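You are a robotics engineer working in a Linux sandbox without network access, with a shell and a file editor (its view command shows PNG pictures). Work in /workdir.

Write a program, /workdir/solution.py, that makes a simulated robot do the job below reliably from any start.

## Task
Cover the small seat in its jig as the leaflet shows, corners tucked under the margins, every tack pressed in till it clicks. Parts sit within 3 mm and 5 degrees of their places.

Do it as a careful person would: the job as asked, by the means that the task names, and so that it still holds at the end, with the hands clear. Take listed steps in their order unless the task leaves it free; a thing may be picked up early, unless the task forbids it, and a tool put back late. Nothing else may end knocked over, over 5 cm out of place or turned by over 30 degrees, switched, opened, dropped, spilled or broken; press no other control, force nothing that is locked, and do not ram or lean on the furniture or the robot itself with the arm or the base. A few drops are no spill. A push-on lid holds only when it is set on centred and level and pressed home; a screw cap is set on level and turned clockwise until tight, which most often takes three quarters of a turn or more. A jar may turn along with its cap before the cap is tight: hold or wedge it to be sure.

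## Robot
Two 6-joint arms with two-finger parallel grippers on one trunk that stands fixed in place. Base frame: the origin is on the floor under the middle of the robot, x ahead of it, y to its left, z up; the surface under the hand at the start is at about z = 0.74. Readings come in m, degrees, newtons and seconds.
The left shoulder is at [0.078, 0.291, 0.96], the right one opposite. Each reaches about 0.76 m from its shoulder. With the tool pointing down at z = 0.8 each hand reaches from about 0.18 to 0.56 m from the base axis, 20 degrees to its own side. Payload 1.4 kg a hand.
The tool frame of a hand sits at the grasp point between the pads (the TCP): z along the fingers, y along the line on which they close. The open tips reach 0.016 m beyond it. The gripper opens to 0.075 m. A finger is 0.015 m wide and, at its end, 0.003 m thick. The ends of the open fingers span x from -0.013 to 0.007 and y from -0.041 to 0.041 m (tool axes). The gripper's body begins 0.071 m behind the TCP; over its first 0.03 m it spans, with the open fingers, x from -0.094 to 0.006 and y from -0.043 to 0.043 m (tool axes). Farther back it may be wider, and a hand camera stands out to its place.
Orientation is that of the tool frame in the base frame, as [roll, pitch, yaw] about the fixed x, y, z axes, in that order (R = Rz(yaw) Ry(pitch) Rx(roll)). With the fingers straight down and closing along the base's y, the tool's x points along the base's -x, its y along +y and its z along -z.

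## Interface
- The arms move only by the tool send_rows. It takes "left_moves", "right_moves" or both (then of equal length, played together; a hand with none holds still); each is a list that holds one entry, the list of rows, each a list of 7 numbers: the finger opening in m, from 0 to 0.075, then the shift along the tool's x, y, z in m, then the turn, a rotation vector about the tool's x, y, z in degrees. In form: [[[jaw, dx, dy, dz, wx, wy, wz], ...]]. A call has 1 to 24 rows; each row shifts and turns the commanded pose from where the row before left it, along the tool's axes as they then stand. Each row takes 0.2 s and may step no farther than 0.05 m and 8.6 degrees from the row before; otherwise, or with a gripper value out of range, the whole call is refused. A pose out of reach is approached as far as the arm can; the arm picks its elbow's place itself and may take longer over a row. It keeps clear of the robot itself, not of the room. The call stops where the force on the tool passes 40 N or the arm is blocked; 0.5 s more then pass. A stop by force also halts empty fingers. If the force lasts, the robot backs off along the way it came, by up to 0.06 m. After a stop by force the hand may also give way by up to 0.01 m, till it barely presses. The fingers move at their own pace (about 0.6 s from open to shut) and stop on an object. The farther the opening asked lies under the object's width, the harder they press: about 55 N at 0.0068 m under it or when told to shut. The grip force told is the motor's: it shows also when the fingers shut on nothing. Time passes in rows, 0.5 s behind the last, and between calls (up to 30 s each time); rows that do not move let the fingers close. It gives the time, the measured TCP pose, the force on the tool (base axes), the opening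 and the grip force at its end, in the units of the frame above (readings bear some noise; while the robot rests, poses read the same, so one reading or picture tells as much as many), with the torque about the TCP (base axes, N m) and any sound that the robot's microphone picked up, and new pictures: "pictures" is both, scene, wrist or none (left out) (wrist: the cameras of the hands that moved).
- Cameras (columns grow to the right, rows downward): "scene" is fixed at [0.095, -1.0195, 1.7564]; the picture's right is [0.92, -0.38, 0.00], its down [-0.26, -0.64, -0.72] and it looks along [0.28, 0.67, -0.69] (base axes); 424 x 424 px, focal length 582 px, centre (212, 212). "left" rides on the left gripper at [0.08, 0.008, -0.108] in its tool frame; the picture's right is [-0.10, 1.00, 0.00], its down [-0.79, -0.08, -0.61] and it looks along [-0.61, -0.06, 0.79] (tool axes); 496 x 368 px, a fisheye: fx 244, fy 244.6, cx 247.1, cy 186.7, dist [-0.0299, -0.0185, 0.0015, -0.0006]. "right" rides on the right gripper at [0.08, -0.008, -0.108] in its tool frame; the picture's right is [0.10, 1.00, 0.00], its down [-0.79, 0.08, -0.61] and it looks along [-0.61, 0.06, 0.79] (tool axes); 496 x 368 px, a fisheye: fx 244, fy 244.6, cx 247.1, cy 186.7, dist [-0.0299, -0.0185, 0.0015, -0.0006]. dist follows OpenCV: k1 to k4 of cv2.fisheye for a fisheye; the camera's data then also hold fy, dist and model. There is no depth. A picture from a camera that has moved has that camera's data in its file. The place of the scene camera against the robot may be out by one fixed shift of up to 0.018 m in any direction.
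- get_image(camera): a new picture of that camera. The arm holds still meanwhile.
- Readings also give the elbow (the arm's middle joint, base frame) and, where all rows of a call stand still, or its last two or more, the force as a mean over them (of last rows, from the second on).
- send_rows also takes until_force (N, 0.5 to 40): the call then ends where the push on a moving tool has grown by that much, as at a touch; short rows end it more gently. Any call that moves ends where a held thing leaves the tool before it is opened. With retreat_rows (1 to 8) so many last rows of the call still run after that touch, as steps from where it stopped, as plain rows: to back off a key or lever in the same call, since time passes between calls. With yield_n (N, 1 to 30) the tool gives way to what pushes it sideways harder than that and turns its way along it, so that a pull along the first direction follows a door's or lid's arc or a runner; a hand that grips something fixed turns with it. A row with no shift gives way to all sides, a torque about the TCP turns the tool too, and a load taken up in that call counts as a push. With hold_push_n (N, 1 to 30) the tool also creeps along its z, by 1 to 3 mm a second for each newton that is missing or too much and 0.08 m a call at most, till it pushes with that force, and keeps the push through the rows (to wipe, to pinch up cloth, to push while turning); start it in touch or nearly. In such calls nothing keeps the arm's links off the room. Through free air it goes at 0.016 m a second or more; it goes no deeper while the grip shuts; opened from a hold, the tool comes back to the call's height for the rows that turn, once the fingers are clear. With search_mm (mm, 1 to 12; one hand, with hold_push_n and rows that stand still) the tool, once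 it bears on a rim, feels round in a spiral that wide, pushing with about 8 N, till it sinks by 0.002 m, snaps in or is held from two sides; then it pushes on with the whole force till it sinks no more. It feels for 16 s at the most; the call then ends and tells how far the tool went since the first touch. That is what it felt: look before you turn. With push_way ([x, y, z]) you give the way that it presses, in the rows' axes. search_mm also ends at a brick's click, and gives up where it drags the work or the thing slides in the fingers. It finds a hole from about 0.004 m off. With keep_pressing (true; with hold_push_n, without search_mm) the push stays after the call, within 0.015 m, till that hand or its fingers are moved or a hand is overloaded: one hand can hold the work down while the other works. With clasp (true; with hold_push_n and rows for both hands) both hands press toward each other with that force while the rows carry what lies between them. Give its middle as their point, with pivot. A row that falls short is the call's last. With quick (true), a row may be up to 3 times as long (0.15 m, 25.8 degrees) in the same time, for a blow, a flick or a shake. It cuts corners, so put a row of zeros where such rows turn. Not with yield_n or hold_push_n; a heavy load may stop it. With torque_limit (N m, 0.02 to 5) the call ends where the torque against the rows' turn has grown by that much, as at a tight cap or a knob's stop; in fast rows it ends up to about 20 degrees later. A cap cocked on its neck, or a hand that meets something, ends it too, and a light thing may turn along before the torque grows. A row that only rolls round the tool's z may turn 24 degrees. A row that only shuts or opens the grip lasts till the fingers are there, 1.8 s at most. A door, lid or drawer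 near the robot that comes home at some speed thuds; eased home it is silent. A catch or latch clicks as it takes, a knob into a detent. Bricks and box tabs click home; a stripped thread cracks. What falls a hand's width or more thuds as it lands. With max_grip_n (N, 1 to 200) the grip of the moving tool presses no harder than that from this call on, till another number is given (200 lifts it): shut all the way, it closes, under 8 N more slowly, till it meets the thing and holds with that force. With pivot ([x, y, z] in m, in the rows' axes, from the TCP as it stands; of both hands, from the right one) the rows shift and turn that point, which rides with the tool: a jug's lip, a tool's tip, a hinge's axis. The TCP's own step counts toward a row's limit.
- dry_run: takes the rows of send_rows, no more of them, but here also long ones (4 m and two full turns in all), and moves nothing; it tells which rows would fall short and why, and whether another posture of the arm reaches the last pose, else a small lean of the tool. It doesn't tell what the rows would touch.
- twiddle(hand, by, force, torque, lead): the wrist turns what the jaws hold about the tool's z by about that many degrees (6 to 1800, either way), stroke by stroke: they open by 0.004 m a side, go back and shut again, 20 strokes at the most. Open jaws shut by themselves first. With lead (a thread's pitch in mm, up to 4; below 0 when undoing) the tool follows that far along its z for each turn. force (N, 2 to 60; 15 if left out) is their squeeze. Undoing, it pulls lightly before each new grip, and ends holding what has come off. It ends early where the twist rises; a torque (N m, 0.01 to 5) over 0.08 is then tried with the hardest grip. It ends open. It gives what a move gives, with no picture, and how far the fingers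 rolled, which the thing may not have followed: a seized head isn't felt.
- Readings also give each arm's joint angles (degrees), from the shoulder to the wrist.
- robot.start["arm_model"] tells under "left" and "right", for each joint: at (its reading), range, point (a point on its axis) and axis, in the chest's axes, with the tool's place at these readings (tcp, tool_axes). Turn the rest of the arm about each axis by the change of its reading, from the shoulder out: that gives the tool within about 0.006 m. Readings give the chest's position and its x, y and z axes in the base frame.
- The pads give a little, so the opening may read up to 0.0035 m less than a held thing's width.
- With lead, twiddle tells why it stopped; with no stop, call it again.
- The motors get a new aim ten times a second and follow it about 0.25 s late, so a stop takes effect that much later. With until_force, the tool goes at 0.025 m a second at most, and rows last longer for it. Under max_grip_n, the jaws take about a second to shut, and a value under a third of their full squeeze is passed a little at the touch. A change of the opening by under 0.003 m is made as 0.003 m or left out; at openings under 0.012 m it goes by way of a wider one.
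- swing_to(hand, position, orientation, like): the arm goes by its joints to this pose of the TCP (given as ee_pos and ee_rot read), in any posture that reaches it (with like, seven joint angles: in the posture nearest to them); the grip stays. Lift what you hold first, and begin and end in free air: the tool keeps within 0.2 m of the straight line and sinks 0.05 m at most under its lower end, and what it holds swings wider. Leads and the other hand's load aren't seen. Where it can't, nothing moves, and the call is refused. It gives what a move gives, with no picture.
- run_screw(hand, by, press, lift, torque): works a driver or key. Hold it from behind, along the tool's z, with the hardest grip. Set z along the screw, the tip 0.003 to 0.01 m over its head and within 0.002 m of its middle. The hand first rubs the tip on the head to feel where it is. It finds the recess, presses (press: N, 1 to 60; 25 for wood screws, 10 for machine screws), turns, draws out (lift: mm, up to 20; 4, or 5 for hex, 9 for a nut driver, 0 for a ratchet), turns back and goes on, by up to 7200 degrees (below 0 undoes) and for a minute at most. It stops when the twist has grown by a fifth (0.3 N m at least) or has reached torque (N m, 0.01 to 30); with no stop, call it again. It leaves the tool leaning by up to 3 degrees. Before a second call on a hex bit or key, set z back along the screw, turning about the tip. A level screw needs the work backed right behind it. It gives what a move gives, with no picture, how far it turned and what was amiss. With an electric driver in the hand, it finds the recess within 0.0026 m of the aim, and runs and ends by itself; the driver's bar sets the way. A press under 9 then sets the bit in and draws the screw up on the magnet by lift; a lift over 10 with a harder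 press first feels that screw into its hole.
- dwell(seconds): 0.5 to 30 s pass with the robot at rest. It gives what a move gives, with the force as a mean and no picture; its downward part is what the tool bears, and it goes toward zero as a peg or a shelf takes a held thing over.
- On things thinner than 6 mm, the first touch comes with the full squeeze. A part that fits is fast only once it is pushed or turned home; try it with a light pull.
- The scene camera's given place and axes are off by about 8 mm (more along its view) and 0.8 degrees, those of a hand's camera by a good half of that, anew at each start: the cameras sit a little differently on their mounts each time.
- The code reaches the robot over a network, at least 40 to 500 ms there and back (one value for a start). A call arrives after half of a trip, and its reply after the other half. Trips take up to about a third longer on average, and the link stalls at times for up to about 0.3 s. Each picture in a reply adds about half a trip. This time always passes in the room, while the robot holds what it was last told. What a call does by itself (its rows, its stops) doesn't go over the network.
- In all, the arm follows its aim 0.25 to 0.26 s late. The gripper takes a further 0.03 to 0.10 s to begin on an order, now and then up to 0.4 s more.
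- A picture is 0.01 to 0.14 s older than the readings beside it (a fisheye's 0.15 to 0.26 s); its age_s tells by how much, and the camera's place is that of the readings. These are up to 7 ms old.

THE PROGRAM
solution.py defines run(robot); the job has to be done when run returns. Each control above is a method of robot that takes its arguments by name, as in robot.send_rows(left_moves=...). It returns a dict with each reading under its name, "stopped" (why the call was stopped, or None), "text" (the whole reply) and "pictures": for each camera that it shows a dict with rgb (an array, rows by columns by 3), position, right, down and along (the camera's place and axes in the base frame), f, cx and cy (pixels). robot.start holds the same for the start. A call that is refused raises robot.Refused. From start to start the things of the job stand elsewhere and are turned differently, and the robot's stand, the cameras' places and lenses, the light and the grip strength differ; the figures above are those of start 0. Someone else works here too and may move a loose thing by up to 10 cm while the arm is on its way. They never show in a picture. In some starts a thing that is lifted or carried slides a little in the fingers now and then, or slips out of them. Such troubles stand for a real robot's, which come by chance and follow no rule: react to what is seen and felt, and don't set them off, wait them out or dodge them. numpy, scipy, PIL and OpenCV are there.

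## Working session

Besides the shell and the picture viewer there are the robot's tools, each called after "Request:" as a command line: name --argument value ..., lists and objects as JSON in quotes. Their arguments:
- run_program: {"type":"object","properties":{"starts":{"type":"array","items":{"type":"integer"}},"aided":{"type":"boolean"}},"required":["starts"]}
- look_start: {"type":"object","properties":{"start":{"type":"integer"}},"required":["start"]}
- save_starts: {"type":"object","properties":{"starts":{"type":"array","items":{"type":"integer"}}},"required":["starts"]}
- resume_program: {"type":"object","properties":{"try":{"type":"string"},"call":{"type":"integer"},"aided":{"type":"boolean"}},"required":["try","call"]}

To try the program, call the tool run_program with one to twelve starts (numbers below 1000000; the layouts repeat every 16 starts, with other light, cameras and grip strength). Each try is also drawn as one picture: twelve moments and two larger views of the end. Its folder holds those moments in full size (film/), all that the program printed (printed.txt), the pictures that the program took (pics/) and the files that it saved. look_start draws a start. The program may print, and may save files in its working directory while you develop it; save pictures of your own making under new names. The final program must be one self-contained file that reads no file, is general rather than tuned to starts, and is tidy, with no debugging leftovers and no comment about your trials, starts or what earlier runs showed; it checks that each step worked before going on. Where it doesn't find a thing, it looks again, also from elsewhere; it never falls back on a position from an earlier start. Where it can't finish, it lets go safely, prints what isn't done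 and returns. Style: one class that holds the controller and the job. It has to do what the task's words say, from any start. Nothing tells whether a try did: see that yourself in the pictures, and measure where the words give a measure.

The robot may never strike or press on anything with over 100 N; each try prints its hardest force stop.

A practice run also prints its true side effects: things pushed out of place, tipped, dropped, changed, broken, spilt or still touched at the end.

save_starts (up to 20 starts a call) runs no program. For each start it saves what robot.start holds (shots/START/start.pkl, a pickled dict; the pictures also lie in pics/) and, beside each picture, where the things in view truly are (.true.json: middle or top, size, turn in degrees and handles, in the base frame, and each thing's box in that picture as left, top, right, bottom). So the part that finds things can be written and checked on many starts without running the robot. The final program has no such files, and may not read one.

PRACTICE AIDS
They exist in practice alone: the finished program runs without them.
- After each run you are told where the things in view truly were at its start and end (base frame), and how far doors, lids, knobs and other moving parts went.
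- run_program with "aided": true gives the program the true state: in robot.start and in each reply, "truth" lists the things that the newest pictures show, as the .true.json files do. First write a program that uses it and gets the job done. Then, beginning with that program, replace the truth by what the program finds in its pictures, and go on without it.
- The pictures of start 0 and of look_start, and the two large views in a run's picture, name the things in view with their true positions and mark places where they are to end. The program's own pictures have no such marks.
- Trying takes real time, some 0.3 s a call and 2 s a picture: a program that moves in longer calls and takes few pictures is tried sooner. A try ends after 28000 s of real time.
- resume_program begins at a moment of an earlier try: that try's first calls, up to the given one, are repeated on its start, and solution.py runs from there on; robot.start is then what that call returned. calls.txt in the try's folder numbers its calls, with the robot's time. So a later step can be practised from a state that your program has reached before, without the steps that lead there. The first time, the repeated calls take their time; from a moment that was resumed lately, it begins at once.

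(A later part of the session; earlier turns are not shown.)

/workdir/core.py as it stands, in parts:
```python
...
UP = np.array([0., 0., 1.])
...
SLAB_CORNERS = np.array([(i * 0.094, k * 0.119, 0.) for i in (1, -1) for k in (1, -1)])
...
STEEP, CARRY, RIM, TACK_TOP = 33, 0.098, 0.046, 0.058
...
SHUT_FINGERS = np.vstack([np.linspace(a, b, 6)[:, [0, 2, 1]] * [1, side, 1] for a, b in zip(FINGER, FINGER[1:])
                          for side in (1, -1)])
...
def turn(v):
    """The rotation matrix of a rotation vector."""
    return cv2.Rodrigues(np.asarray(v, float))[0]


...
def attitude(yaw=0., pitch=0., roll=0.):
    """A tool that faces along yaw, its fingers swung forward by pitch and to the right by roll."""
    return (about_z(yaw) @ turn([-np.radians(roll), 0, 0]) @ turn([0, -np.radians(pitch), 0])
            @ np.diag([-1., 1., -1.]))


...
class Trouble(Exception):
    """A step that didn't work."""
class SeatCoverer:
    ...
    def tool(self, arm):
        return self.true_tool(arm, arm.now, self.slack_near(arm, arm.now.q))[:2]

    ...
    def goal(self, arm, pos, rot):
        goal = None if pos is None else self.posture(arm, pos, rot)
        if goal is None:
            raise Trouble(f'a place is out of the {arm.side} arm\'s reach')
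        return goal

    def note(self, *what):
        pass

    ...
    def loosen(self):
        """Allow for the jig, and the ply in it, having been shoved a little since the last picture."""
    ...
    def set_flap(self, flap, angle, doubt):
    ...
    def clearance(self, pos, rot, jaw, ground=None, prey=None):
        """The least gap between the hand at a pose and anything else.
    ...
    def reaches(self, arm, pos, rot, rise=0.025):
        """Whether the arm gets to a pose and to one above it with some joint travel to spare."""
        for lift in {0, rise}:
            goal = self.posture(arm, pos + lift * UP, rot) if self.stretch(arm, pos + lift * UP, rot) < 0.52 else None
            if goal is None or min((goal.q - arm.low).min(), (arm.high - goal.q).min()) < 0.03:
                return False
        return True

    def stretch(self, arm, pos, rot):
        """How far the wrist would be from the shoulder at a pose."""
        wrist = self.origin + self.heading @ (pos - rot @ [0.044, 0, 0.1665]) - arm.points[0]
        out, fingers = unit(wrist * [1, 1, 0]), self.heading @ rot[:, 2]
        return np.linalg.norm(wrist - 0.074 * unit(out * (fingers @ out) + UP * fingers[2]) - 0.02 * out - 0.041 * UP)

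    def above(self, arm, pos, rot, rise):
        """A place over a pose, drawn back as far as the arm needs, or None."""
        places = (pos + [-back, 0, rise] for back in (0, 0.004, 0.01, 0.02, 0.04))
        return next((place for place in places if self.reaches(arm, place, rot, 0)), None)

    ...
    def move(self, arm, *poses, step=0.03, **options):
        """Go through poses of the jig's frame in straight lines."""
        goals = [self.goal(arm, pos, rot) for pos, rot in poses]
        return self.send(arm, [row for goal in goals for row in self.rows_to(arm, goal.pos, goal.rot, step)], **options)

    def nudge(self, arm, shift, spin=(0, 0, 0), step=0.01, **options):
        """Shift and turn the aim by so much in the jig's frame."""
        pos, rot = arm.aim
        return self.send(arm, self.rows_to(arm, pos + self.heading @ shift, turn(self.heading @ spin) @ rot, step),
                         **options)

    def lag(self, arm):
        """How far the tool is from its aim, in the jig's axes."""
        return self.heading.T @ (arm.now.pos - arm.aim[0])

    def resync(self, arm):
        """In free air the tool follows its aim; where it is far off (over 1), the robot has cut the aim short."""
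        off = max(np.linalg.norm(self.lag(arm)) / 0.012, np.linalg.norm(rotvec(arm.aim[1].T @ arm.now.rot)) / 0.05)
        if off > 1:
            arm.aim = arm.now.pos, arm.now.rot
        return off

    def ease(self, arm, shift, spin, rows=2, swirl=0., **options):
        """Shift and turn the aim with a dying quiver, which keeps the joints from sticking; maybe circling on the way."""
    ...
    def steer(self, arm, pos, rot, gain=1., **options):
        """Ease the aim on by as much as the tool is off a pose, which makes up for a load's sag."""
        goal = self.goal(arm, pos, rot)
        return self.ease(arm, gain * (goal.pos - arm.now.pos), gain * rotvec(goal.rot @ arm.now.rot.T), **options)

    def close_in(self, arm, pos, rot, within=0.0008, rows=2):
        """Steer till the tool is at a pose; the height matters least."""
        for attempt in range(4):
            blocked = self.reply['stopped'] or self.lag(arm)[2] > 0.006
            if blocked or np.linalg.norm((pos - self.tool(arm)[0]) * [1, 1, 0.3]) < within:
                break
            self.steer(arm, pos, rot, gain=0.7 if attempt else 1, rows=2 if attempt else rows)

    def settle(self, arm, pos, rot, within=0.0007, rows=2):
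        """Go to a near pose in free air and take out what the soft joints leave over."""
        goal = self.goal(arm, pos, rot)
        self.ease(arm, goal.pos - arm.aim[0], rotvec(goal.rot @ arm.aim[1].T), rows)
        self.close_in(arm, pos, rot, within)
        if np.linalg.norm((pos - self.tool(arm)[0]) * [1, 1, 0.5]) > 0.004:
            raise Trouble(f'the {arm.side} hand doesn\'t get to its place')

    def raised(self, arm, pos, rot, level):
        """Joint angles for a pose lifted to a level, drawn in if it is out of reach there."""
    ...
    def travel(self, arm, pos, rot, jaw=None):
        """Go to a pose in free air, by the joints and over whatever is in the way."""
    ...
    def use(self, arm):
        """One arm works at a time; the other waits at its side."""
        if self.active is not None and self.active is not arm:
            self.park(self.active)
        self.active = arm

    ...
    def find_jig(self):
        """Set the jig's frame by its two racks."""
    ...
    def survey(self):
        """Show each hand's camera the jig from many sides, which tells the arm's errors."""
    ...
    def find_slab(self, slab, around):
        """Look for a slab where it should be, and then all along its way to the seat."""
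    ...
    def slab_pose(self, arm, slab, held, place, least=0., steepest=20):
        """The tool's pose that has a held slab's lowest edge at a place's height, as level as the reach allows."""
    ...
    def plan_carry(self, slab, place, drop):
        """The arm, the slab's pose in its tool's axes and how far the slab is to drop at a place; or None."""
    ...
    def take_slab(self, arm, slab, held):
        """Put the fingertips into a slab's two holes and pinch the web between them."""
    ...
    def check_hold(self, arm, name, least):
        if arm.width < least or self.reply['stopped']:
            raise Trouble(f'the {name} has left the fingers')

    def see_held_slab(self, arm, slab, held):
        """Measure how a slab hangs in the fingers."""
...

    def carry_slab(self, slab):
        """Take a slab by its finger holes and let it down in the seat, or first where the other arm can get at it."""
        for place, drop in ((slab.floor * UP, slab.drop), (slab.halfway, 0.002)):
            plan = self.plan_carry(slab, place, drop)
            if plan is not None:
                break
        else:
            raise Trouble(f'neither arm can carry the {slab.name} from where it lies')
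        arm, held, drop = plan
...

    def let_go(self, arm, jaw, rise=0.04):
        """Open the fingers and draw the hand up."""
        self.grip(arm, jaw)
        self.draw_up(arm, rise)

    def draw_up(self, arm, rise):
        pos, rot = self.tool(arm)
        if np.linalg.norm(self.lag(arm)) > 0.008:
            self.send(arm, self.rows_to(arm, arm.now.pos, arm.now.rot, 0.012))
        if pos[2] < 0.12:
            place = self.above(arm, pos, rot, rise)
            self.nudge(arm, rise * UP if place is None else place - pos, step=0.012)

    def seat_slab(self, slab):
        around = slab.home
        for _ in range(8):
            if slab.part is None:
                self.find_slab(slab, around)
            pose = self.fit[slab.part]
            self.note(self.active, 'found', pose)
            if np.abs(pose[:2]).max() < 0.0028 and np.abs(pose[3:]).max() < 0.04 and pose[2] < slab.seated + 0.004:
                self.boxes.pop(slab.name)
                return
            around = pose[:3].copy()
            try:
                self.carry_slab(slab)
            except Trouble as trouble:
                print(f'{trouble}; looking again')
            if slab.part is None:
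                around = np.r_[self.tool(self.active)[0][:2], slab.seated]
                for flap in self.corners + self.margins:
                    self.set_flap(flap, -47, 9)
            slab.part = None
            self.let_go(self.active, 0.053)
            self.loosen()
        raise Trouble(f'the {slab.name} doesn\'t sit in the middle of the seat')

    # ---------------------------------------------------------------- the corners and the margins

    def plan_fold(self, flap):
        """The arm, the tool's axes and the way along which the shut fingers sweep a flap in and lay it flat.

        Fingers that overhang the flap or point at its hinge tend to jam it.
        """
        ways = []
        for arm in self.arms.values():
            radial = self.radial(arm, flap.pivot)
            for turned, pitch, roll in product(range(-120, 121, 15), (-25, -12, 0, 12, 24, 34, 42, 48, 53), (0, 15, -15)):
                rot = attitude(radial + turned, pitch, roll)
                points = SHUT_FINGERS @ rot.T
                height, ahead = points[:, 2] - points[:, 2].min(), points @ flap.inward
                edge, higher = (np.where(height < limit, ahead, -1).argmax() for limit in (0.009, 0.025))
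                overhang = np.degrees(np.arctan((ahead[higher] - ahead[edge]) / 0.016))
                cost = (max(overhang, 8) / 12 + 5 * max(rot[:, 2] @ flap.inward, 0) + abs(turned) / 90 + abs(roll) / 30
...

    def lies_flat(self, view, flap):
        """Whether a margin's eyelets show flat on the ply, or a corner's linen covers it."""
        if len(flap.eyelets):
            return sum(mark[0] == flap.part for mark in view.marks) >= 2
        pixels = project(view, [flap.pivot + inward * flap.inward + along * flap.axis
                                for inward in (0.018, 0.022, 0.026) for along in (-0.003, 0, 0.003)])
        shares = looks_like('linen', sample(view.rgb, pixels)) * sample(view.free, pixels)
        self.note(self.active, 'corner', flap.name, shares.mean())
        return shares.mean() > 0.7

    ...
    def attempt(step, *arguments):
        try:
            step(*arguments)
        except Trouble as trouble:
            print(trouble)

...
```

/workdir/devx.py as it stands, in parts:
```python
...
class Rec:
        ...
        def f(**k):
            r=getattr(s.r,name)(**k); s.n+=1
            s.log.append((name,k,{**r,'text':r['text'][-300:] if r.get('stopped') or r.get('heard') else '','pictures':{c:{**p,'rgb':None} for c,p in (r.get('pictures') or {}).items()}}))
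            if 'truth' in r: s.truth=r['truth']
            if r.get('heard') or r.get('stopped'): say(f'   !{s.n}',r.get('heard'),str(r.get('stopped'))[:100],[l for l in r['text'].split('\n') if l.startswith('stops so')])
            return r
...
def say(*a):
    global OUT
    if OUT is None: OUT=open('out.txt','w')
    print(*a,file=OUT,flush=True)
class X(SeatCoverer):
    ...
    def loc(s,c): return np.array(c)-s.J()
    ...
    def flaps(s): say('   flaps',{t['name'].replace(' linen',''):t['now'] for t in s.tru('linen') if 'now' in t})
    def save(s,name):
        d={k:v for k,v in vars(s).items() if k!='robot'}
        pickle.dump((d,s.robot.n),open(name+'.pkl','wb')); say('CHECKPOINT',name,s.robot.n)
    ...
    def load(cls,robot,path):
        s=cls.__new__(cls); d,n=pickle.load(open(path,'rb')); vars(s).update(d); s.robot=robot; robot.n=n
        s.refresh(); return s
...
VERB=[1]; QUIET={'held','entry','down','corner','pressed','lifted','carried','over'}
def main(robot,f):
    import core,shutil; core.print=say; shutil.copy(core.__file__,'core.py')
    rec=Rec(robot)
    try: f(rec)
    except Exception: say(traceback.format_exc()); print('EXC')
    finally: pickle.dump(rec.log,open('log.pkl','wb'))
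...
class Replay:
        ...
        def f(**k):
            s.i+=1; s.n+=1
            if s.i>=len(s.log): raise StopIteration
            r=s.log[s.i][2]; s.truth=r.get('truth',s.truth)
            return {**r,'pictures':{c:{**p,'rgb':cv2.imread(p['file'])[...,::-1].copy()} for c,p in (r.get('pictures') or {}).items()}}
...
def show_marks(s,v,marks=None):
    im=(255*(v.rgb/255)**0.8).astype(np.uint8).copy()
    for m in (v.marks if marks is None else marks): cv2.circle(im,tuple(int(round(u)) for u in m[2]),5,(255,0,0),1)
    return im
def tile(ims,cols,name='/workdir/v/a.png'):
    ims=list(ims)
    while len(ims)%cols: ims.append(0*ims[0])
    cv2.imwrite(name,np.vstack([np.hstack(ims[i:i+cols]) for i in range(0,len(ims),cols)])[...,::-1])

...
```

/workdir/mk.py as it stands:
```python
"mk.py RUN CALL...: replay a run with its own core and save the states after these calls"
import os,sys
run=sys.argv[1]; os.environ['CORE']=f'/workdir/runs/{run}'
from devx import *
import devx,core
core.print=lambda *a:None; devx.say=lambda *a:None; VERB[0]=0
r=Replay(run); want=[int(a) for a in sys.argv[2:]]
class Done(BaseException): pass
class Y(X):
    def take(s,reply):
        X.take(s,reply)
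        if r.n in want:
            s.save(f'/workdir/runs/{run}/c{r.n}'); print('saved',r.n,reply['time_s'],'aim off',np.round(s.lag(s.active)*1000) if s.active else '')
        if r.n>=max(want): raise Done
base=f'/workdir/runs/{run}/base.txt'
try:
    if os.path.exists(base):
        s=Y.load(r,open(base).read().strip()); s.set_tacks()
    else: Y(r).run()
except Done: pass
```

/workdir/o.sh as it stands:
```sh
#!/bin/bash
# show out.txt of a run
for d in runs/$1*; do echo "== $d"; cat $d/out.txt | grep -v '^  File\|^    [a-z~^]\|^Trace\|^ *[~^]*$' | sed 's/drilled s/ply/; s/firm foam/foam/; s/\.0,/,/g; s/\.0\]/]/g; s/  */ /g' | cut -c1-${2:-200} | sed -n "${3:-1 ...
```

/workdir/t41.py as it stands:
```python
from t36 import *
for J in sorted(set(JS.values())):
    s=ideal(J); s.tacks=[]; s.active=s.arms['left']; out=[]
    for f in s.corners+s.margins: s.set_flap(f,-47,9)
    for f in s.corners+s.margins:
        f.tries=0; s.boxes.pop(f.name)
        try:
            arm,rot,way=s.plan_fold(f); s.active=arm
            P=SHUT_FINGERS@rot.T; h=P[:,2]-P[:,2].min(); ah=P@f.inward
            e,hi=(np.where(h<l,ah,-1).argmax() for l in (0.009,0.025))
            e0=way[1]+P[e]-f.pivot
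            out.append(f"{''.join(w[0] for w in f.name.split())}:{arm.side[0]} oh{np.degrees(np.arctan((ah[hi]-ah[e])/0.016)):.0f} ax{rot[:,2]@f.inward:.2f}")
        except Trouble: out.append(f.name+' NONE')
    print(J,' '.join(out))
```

```bash
cd /workdir && python - <<'E'
s=open('core.py').read()
def rep(a,b,n=1):
    global s
    assert s.count(a)==n,(a,s.count(a))
    s=s.replace(a,b)
rep('''            raise Trouble(f'the {arm.side} hand doesn\\'t get to its place')
''','''            raise Trouble(f'the {arm.side} hand doesn\\'t get to its place')
        self.resync(arm)
''')
a=s.index('    def carry_slab(self'); b=s.index('    def let_go(self')
s=s[:a]+'''    def lift_slab(self, arm, slab, held):
        """Raise a slab over the flaps, out from under a margin if it lies close to the seat, and level it."""
        _, y, top = self.fit[slab.part][:3]
        aside = np.clip(0.286 - abs(y), 0, 0.025) * np.sign(y) * (abs(y) > 0.2 and top < RIM)
        slab.part = None
        self.boxes.pop(slab.name)
        pos, rot = self.tool(arm)
        steps = ((0, 0.012), (aside, 0.022), (aside, max(CARRY + slab.thickness - top, 0.022)))
        places = [self.above(arm, pos + [0, shift, 0], rot, rise) for shift, rise in steps]
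        if any(place is None for place in places):
            places = [self.above(arm, pos, rot, rise) for _, rise in steps]
        self.move(arm, *((place, rot) for place in places), step=0.015)
        self.see_held_slab(arm, slab, held)
        self.resync(arm)
        pos, rot = self.tool(arm)
        corners = pos + (held.pos + (SLAB_CORNERS - slab.thickness * UP) @ held.rot.T) @ rot.T
        if corners[:, 2].min() < CARRY - 0.014:
            level = self.slab_pose(arm, slab, held, np.r_[corners.mean(0)[:2] - [0.01, 0], CARRY])
            if level[0] is not None and self.reaches(arm, *level, 0):
                self.steer(arm, *level, rows=4)
                self.see_held_slab(arm, slab, held)

    def carry_slab(self, slab, place, drop):
        """Take a slab by its finger holes and let it down at a place, or first where the other arm can get at it."""
        plan = self.plan_carry(slab, place, drop)
        if plan is None:
            place = slab.halfway
            plan = self.plan_carry(slab, place, 0.002)
        if plan is None:
            raise Trouble(f'neither arm can carry the {slab.name} from where it lies')
        arm, held, drop = plan
        self.use(arm)
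        self.note(arm, 'plan', arm.side, np.degrees(np.arcsin(held.rot[2, :2])), drop, place)
        self.take_slab(arm, slab, held)
        start = self.tool(arm)
        self.lift_slab(arm, slab, held)

        def over(height, least=0.):
            return self.slab_pose(arm, slab, held, np.r_[place[:2], height], least)

        across = over(CARRY - self.lag(arm)[2] - 0.004)
        if across[0] is None:
            self.move(arm, (start[0] + 0.005 * UP, start[1]), step=0.015)
            raise Trouble(f'the {slab.name} hangs askew')
        self.move(arm, across, step=0.025)
        self.see_held_slab(arm, slab, held)
        self.steer(arm, *over(CARRY - 0.012))
        self.see_held_slab(arm, slab, held)
        self.close_in(arm, *over(RIM + 0.008), rows=6)
        self.check_hold(arm, slab.name, 0.015)
        self.note(arm, 'entry', over(RIM + 0.008)[0])
        self.steer(arm, *over(place[2] - 0.001, drop), rows=12, swirl=0.0008)
        if not drop and not self.reply['stopped']:
            self.ease(arm, self.goal(arm, *over(place[2] - 0.001)).pos - arm.aim[0], np.zeros(3), rows=12, swirl=0.002)
        self.note(arm, 'down')

'''+s[b:]
a=s.index('    def seat_slab(self'); b=s.index('    def lies_flat(self')
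s=s[:a]+'''    def seat_slab(self, slab):
        """Bring a slab into the seat. If it keeps lying high, it is taken out and the linen is spread again."""
        around, perched = slab.home, 0
        for _ in range(14):
            if slab.part is None:
                self.find_slab(slab, around)
            pose = self.fit[slab.part]
            self.note(self.active, 'found', pose)
            if np.abs(pose[:2]).max() < 0.0028 and np.abs(pose[3:]).max() < 0.04 and pose[2] < slab.seated + 0.004:
                self.boxes.pop(slab.name)
                return
            around = pose[:3].copy()
            perched += abs(pose[1]) < 0.05 and pose[2] > slab.seated + 0.004
            try:
                if perched < 3:
                    self.carry_slab(slab, slab.floor * UP, slab.drop)
                elif abs(pose[1]) < 0.25:
                    self.carry_slab(slab, slab.home - slab.thickness * UP, 0.002)
                else:
                    perched = 0
                    for flap in self.margins + self.corners:
                        self.attempt(self.spread, flap)
                    continue
            except Trouble as trouble:
                print(f'{trouble}; looking again')
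            if slab.part is None:
                around = np.r_[self.tool(self.active)[0][:2], slab.seated]
                for flap in self.corners + self.margins:
                    self.set_flap(flap, -47, 9)
            slab.part = None
            self.let_go(self.active, 0.053)
            self.loosen()
        raise Trouble(f'the {slab.name} doesn\\'t sit in the middle of the seat')

    # ---------------------------------------------------------------- the corners and the margins

    def plan_sweep(self, flap, sense):
        """The arm, the tool's axes and the way for shut fingers that sweep a flap in and lay it flat (sense 1), or out.

        Fingers that overhang the flap or point at its hinge tend to jam it.
        """
        ways, push = [], sense * flap.inward
        for arm in self.arms.values():
            radial = self.radial(arm, flap.pivot)
            for turned, pitch, roll in product(range(-120, 121, 15), (-25, -12, 0, 12, 24, 34, 42, 48, 53), (0, 15, -15)):
                rot = attitude(radial + turned, pitch, roll)
                points = SHUT_FINGERS @ rot.T
                height, ahead = points[:, 2] - points[:, 2].min(), points @ push
                edge, higher = (np.where(height < limit, ahead, -1).argmax() for limit in (0.009, 0.025))
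                overhang = np.degrees(np.arctan((ahead[higher] - ahead[edge]) / 0.016))
                cost = (max(overhang, 8) / 12 + 5 * max(rot[:, 2] @ push, 0) + abs(turned) / 90 + abs(roll) / 30
                        + abs(pitch - 12) / 60 + (arm is not self.active) / 2)
                ways.append((cost, arm, rot, points[edge], points[height.argmin()], overhang))
        for _, arm, rot, edge, tip, overhang in sorted(ways, key=lambda way: way[0]):
            reach = 0.0315 - 0.002 * (overhang > 30) - 0.001 * min(flap.tries, 2) - 0.003 * (sense < 0)
            angles = np.linspace(-70 if overhang < 25 else -60, 15, 6) if sense > 0 else np.linspace(93, -35, 9)
            sweep = [(0.047, angles[0])] + [(reach, angle) for angle in angles]
            for along in (0,) if not len(flap.eyelets) else (0.03, -0.03, flap.half - 0.017, 0.017 - flap.half):
                hinge = flap.pivot + along * flap.axis
                way = [hinge + radius * turn(np.radians(angle) * flap.axis) @ UP - edge for radius, angle in sweep]
                if sense > 0:
                    way += [hinge + inward * flap.inward + up * UP - tip for inward, up in ((0.016, 0.013), (0.022, 0.))]
                way.insert(0, way[0] + 0.03 * UP)
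                if (all(self.stretch(arm, pos, rot) < 0.506 for pos in way)
                        and all(self.clearance(pos + 0.002 * UP, rot, 0., RIM) > 0.0028 for pos in way if sense > 0)
                        and all(self.clearance(pos, rot, None) > 0.002 for pos in way)
                        and all(self.reaches(arm, way[k], rot, 0) for k in (0, 1, -1))):
                    return arm, rot, way
        raise Trouble(f'neither hand can get at the {flap.name}')

    def sweep(self, flap, sense):
        box = self.boxes.pop(flap.name, [])
        arm, rot, way = self.plan_sweep(flap, sense)
        self.use(arm)
        self.note(arm, 'fold', flap.name, arm.side, np.round(way[1], 3), np.round(rot[:, 2], 2), np.round(rot[:, 0], 2))
        self.boxes[flap.name] = box
        self.travel(arm, way[0], rot, jaw=0.)
        self.settle(arm, way[1], rot, within=0.002, rows=4)
        self.move(arm, *((pos, rot) for pos in way[2:]), step=0.006)
        return arm

    def spread(self, flap):
        """Turn a flap back out, in case a slab has brushed it in."""
        self.set_flap(flap, 0, 45)
        flap.part = None
        self.draw_up(self.sweep(flap, -1), 0.03)
        self.set_flap(flap, -47, 9)

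    def fold(self, flap):
        """Sweep a flap in from outside and press it down on the ply."""
        arm = self.sweep(flap, 1)
        self.nudge(arm, -0.004 * UP, rest=1)
        self.nudge(arm, 0.03 * UP)
        self.set_flap(flap, 91.3, 1.5)
        self.boxes.pop(flap.name)

'''+s[b:]
rep("for back in (0, 0.004, 0.01, 0.02, 0.04))","for back in (0, 0.004, 0.01, 0.02, 0.03, 0.045))")
open('core.py','w').write(s)
t=open('t41.py').read()
t=t.replace("s.plan_fold(f)","s.plan_sweep(f,SENSE)").replace("f.inward","(SENSE*f.inward)").replace("for J in","SENSE=int(sys.argv[1])\nfor J in")
open('t41.py','w').write(t)
E
python t41.py -1; python mk.py 044_start4 104 64
```

```text
saved 64 145.2 aim off [-0. -1.  3.]
saved 104 255.7 aim off [ 1. -1.  3.]Traceback (most recent call last):
  File "/workdir/t41.py", line 4, in <module>
    s=ideal(J); s.tacks=[]; s.active=s.arms['left']; out=[]
  File "/workdir/t36.py", line 7, in ideal
    s=X.load(Bag(truth=None),'runs/038_start0/folded.pkl'); s.note=lambda *a:setattr(s,'last',a[-1])
  File "/workdir/devx.py", line 49, in load
    s.refresh(); return s
    ~~~~~~~~~^^
  File "/workdir/devx.py", line 52, in refresh
    if hasattr(s,'spread'): s.sureness=np.diag(s.spread**-2.); del s.spread
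                                               ~~~~~~~~^^~~~
TypeError: unsupported operand type(s) for ** or pow(): 'method' and 'float'
```

```bash
cd /workdir && sed -i "/hasattr(s,'spread')/d" devx.py && python t41.py -1
cat > solution.py <<'E'
import sys; sys.path.insert(0,'/workdir')
from devx import *
import time
class Y(X):
    def spread(s,f):
        X.spread(s,f)
    def prepare(s):
        s.foam.part=None
        s.find_slab(s.foam,np.array([0,0,0.04]))
        s.seat_slab(s.foam); s.flaps()
    def set_tacks(s): pass
def job(r):
    s=Y.load(r,'/workdir/runs/044_start4/c104.pkl'); VERB[0]=0
    try: s.run()
    finally: say(s.holes,'cpu',round(time.process_time()),'t',s.reply['time_s']); s.save('end')
def run(robot): main(robot,job)
E
```

```text
(0.46, -0.08) blc:l oh12 ax0.01 brc:r oh10 ax0.01 flc:r oh12 ax0.00 frc:r oh5 ax0.00 bm:r oh9 ax0.04 lm:l oh9 ax0.00 rm:r oh11 ax0.00 fm:r oh7 ax0.00
(0.46, -0.03) blc:l oh9 ax0.04 brc:r oh14 ax-0.02 flc:r oh9 ax0.04 frc:r oh3 ax0.00 bm:r oh14 ax0.01 lm:l oh10 ax0.00 rm:r oh10 ax0.00 fm:r oh7 ax0.00
(0.46, 0.02) blc:l oh11 ax0.08 brc:r oh10 ax0.05 flc:l oh3 ax0.00 frc:l oh9 ax0.04 bm:l oh14 ax0.11 lm:l oh10 ax0.00 rm:r oh10 ax0.00 fm:r oh8 ax0.00
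(0.51, -0.18) blc:l oh7 ax0.12 brc:r oh13 ax-0.01 flc:r oh10 ax0.01 frc:r oh8 ax0.00 bm:r oh8 ax0.20 lm:r oh12 ax-0.01 rm:r oh12 ax0.00 fm:r oh4 ax0.00
(0.51, -0.13) blc:l oh10 ax0.14 brc:r oh10 ax0.06 flc:r oh13 ax-0.03 frc:r oh6 ax0.00 bm:r oh6 ax0.16 lm:r oh11 ax0.01 rm:r oh13 ax-0.02 fm:r oh5 ax0.00
(0.51, -0.08) blc:l oh12 ax0.03 brc:r oh11 ax0.02 flc:r oh13 ax-0.01 frc:r oh5 ax0.00 bm:r oh0 ax0.16 lm:r oh10 ax0.05 rm:r oh11 ax0.00 fm:r oh6 ax0.00
(0.51, -0.03) blc:l oh10 ax0.05 brc:r oh13 ax0.09 flc:r oh12 ax0.01 frc:r oh4 ax0.00 bm:r oh8 ax0.21 lm:l oh16 ax-0.09 rm:r oh10 ax0.00 fm:r oh7 ax0.00
(0.56, -0.03) blc:l oh7 ax0.11 brc:r oh10 ax0.14 flc:r oh13 ax-0.02 frc:r oh9 ax-0.09 bm:r oh7 ax0.43 lm:r oh8 ax0.08 rm:r oh12 ax-0.01 fm:r oh8 ax-0.03
```

Request:
resume_program --try "044_start4" --call 104 --aided true

```text
start 4: the program ran to its end; ended at 576 s after 142 calls; force stops 0; side effects: none; picture: runs/045_start4/film.png
truly, at the start (base frame, m): firm foam slab middle [0.535, 0.125, 0.775], turned -90.0 degrees; drilled seat ply middle [0.535, -0.485, 0.765], turned -90.0 degrees; press tack middle [0.32, -0.176, 0.76], turned -106.0 degrees; press tack middle [0.399, 0.132, 0.76], turned -9.0 degrees; press tack middle [0.289, 0.084, 0.75], turned -172.0 degrees; press tack middle [0.408, 0.06, 0.76], turned 91.0 degrees; press tack middle [0.325, 0.142, 0.76], turned 0.0 degrees; press tack middle [0.306, -0.581, 0.76], turned -5.0 degrees; press tack middle [0.398, -0.58, 0.76], turned 86.0 degrees; press tack middle [0.288, -0.302, 0.748], turned -103.0 degrees; press tack middle [0.285, -0.495, 0.751], turned 137.0 degrees; press tack middle [0.369, -0.322, 0.76], turned -56.0 degrees; front left linen corner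 middle [0.418, -0.063, 0.811], turned to -35.1 degrees (shut -60.0, open 93.0); left linen margin middle [0.51, -0.049, 0.812], turned to -35.1 degrees (shut -60.0, open 93.0); front right linen corner middle [0.418, -0.297, 0.811], turned to -35.1 degrees (shut -60.0, open 93.0); front linen margin middle [0.403, -0.18, 0.812], turned to -35.1 degrees (shut -60.0, open 93.0)
truly, at the end (base frame, m): firm foam slab middle [0.511, -0.177, 0.809], turned -89.0 degrees; drilled seat ply middle [0.535, -0.485, 0.765], turned -90.0 degrees; press tack middle [0.324, -0.177, 0.76], turned -19.0 degrees; press tack middle [0.4, 0.135, 0.76], turned 78.0 degrees; press tack middle [0.289, 0.086, 0.748], turned 130.0 degrees; press tack middle [0.412, 0.06, 0.76], turned 4.0 degrees; press tack middle [0.325, 0.146, 0.76], turned 87.0 degrees; press tack middle [0.306, -0.577, 0.76], turned 82.0 degrees; press tack middle [0.401, -0.58, 0.76], turned 0.0 degrees; press tack middle [0.288, -0.302, 0.748], turned -103.0 degrees; press tack middle [0.285, -0.495, 0.751], turned 137.0 degrees; press tack middle [0.372, -0.32, 0.76], turned 31.0 degrees; front right linen corner middle [0.419, -0.297, 0.811], turned to -36.6 degrees (shut -60.0, open 93.0); right linen margin middle [0.512, -0.31, 0.812], turned to -35.8 degrees (shut -60.0, open 93.0); front linen margin middle [0.4, -0.179, 0.807], turned to -60.0 degrees (shut -60.0, open 93.0)
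truly, parts that move: front left linen corner turns from -60 (shut) to 93 (open) degrees: -35.1 at the start, -36.4 to -35.1 on the way, -36.4 at the end; left linen margin turns from -60 (shut) to 93 (open) degrees: -35.1 at the start, -35.2 to 93 on the way, 93 at the end; front right linen corner turns from -60 (shut) to 93 (open) degrees: -35.1 at the start, -36.6 to -35.1 on the way, -36.6 at the end; front linen margin turns from -60 (shut) to 93 (open) degrees: -35.1 at the start, -60 to -35.1 on the way, -60 at the end; yellow air stapler magazine slide slides from 0 (shut) to 110 (open) mm: 0 at the start, 0 to 0 on the way, 0 at the end; right linen margin turns from -60 (shut) to 93 (open) degrees: -35.1 at the start, -35.8 to -35.1 on the way, -35.8 at the end; yellow air stapler trigger turns from 0 (shut) to 14 (open) degrees: -0 at the start, -0 to -0 on the way, -0 at the end; back right linen corner turns from -60 (shut) to 93 (open) degrees: -35.1 at the start, -35.1 to -35.1 on the way, -35.1 at the end
```

```bash
cd /workdir && ./o.sh 045 190
```

```text
== runs/045_start4
#106 r found [ 0.0023 -0.0026 0.0578 0.2793 -0.0074 0.0525] t 258 p [ -3 4 125] w 0.0751
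 truth [('foam', [3, 1, 43], -90, 12), ('ply', [25, -305, 13], -90, 0)] {'front margin': -36.1, 'left margin': 93.0}
#106 r plan right [25. 0.] 0.016 [0. 0. 0.004] t 258 p [ -3 4 125] w 0.0751
 !123 thud None []
#128 r found [ 0.0013 0.0011 0.058 0.28 -0.0044 0.0292] t 305 p [ -6 7 124] w 0.0751
 truth [('foam', [1, 4, 43], -91, 12), ('ply', [25, -305, 13], -90, 0)] {'left margin': 93, 'front margin': -60.0}
#128 r plan right [25. 0.] 0.016 [0. 0. 0.004] t 305 p [ -6 7 124] w 0.0751
#150 r found [ 0.0019 -0.0021 0.0578 0.2795 -0.0062 0.0433] t 353 p [ -6 5 124] w 0.0751
 truth [('foam', [2, 1, 43], -91, 12), ('ply', [25, -305, 13], -90, 0)] {'front margin': -60, 'left margin': 93.0}
#150 r plan right [33. 5.0293] 0.002 [0.025 0.305 0.008] t 353 p [ -6 5 124] w 0.0751
the foam isn't where it was; looking again
#156 r found [ 0.0025 -0.0013 0.0572 0.1396 0.0033 -0.0463] t 366 p [ 0 2 148] w 0.0748
 truth [('foam', [2, 1, 43], -91, 12), ('ply', [25, -305, 13], -90, 0)] {'front margin': -60, 'left margin': 93, 'back margin': -60.0}
#156 r plan right [33. 5.0293] 0.002 [0.025 0.305 0.008] t 366 p [ 0 2 148] w 0.0748
the foam isn't where it was; looking again
#162 r found [ 0.0026 -0.0013 0.0572 0.1397 0.0032 -0.0467] t 378 p [ 0 3 148] w 0.0751
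 truth [('foam', [2, 1, 43], -91, 12), ('ply', [25, -305, 13], -90, 0)] {'left margin': 93, 'front margin': -60, 'back margin': -60.0}
#162 r plan right [33. 5.0293] 0.002 [0.025 0.305 0.008] t 378 p [ 0 3 148] w 0.0751
the foam isn't where it was; looking again
#168 r found [ 0.0026 -0.001 0.0569 0.1395 0.0033 -0.0475] t 390 p [ -1 4 148] w 0.0751
 truth [('foam', [2, 1, 43], -91, 12), ('ply', [25, -305, 13], -90, 0)] {'left margin': 93, 'front margin': -60, 'back margin': -60.0}
#168 r plan right [33. 5.0293] 0.002 [0.025 0.305 0.008] t 390 p [ -1 4 148] w 0.0751
the foam isn't where it was; looking again
#174 r found [ 0.0017 -0.002 0.0582 0.2793 -0.005 0.0348] t 403 p [ -1 3 148] w 0.0751
 truth [('foam', [2, 1, 43], -91, 12), ('ply', [25, -305, 13], -90, 0)] {'front margin': -60, 'left margin': 93, 'back margin': -60.0}
#174 r plan right [33. 5.0293] 0.002 [0.025 0.305 0.008] t 403 p [ -1 3 148] w 0.0751
the foam hangs askew; looking again
#190 r found [ 0.0025 0.0013 0.0575 0.2796 -0.0076 0.0534] t 438 p [ -8 4 125] w 0.0748
 truth [('foam', [2, 4, 43], -90, 12), ('ply', [25, -305, 13], -90, 0)] {'front margin': -60, 'left margin': 93.0}
#190 r plan right [33. 5.0293] 0.002 [0.025 0.305 0.008] t 438 p [ -8 4 125] w 0.0748
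the foam isn't where it was; looking again
#196 r found [ 0.002 0.001 0.0584 0.2795 -0.0064 0.0447] t 450 p [ 0 4 148] w 0.0751
 truth [('foam', [2, 4, 43], -90, 12), ('ply', [25, -305, 13], -90, 0)] {'left margin': 93, 'front margin': -60, 'back margin': -60.0}
#196 r plan right [33. 5.0293] 0.002 [0.025 0.305 0.008] t 450 p [ 0 4 148] w 0.0751
the foam isn't where it was; looking again
#202 r found [ 0.0021 0.0012 0.0582 0.2796 -0.0064 0.0448] t 463 p [ -2 5 149] w 0.0748
 truth [('foam', [2, 4, 43], -90, 12), ('ply', [25, -305, 13], -90, 0)] {'left margin': 93, 'front margin': -60, 'back margin': -60.0}
#202 r plan right [33. 5.0293] 0.002 [0.025 0.305 0.008] t 463 p [ -2 5 149] w 0.0748
the foam isn't where it was; looking again
#208 r found [ 0.002 0.0009 0.0584 0.2797 -0.0065 0.045 ] t 476 p [ -1 5 148] w 0.0748
 truth [('foam', [2, 4, 43], -90, 12), ('ply', [25, -305, 13], -90, 0)] {'left margin': 93, 'front margin': -60, 'back margin': -60.0}
#208 r plan right [33. 5.0293] 0.002 [0.025 0.305 0.008] t 476 p [ -1 5 148] w 0.0748
the foam isn't where it was; looking again
#214 r found [ 0.002 0.0011 0.0583 0.2794 -0.0064 0.0449] t 488 p [ -2 6 149] w 0.0748
 truth [('foam', [2, 4, 43], -90, 12), ('ply', [25, -305, 13], -90, 0)] {'left margin': 93, 'front margin': -60, 'back margin': -60.0}
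#214 r plan right [33. 5.0293] 0.002 [0.025 0.305 0.008] t 488 p [ -2 6 149] w 0.0748
the foam hangs askew; looking again
#229 r found [-0.0039 0.002 0.0739 0.012 -0.2442 -0.0975] t 522 p [ -9 8 124] w 0.0748
 truth [('foam', [1, 3, 57], -89, 17), ('ply', [25, -305, 13], -90, 0)] {'front margin': -60, 'left margin': 93.0}
#230 l plan left [31. -5.1405] 0.002 [0.025 0.305 0.008] t 527 p [-223 702 250] w 0.0748
the foam isn't where it was; looking again
#238 r found [-0.0025 0.0018 0.0729 0.0091 -0.2442 -0.0743] t 551 p [ -7 8 163] w 0.0748
 truth [('foam', [1, 3, 57], -89, 17), ('ply', [25, -305, 13], -90, 0)] {'front margin': -60, 'left margin': 93, 'back margin': -60.0}
#239 l plan left [33. -5.0293] 0.002 [0.025 0.305 0.008] t 557 p [-225 705 249] w 0.0541
the foam isn't where it was; looking again
Not done: the foam doesn't sit in the middle of the seat.
['empty', 'empty', 'empty', 'empty', 'empty', 'empty', 'empty', 'empty', 'empty', 'empty'] cpu 12 t 575.6
CHECKPOINT end 246
```

```bash
cd /workdir && echo /workdir/runs/044_start4/c104.pkl > runs/045_start4/base.txt && cat > t42.py <<'E'
"collect (state, view, truth) for slab sightings"
import os,sys
run=sys.argv[1]; os.environ['CORE']=f'/workdir/runs/{run}'
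from devx import *
import devx,core,copy
core.print=lambda *a:None; devx.say=lambda *a:None; VERB[0]=0
r=Replay(run); out=[]
class Y(X):
    def spot_slab(s,view,slab,around):
        ok=X.spot_slab(s,view,slab,around)
        t=[t for t in r.truth if slab.name in t['name']]
        if ok and t: out.append(dict(run=run,n=r.n,view=Bag(**vars(view)),slab=Bag(**vars(slab)),around=around,fit=s.fit[slab.part].copy(),c=s.loc(t[0]['centre']),yaw=t[0]['yaw'],tilt=t[0]['tilt']))
        return ok
    def find_marks(s,view):
        m=X.find_marks(s,view)
        if r.n in (153,154,233,234,235,236): ims.append(show_marks(s,view,m))
        return m
    def set_tacks(s): pass
ims=[]
base=f'/workdir/runs/{run}/base.txt'
try:
    if os.path.exists(base):
        s=Y.load(r,open(base).read().strip()); s.foam.part=None; s.find_slab(s.foam,np.array([0,0,0.04])); s.seat_slab(s.foam)
    else:
        s=Y(r); s.find_jig(); s.survey(); s.seat_slab(s.foam); s.seat_slab(s.ply)
except (StopIteration,Trouble): pass
pickle.dump(out,open(f'v/slabs_{run}.pkl','wb')); print(run,len(out))
if run.startswith('045'): tile(ims[:2],2)
E
for r in 045_start4 044_start4 044_start2 043_start2 043_start5 043_start7; do python t42.py $r; done
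```

```text
045_start4 14
044_start4 9
044_start2 6
043_start2 9
043_start5 5
043_start7 5
```

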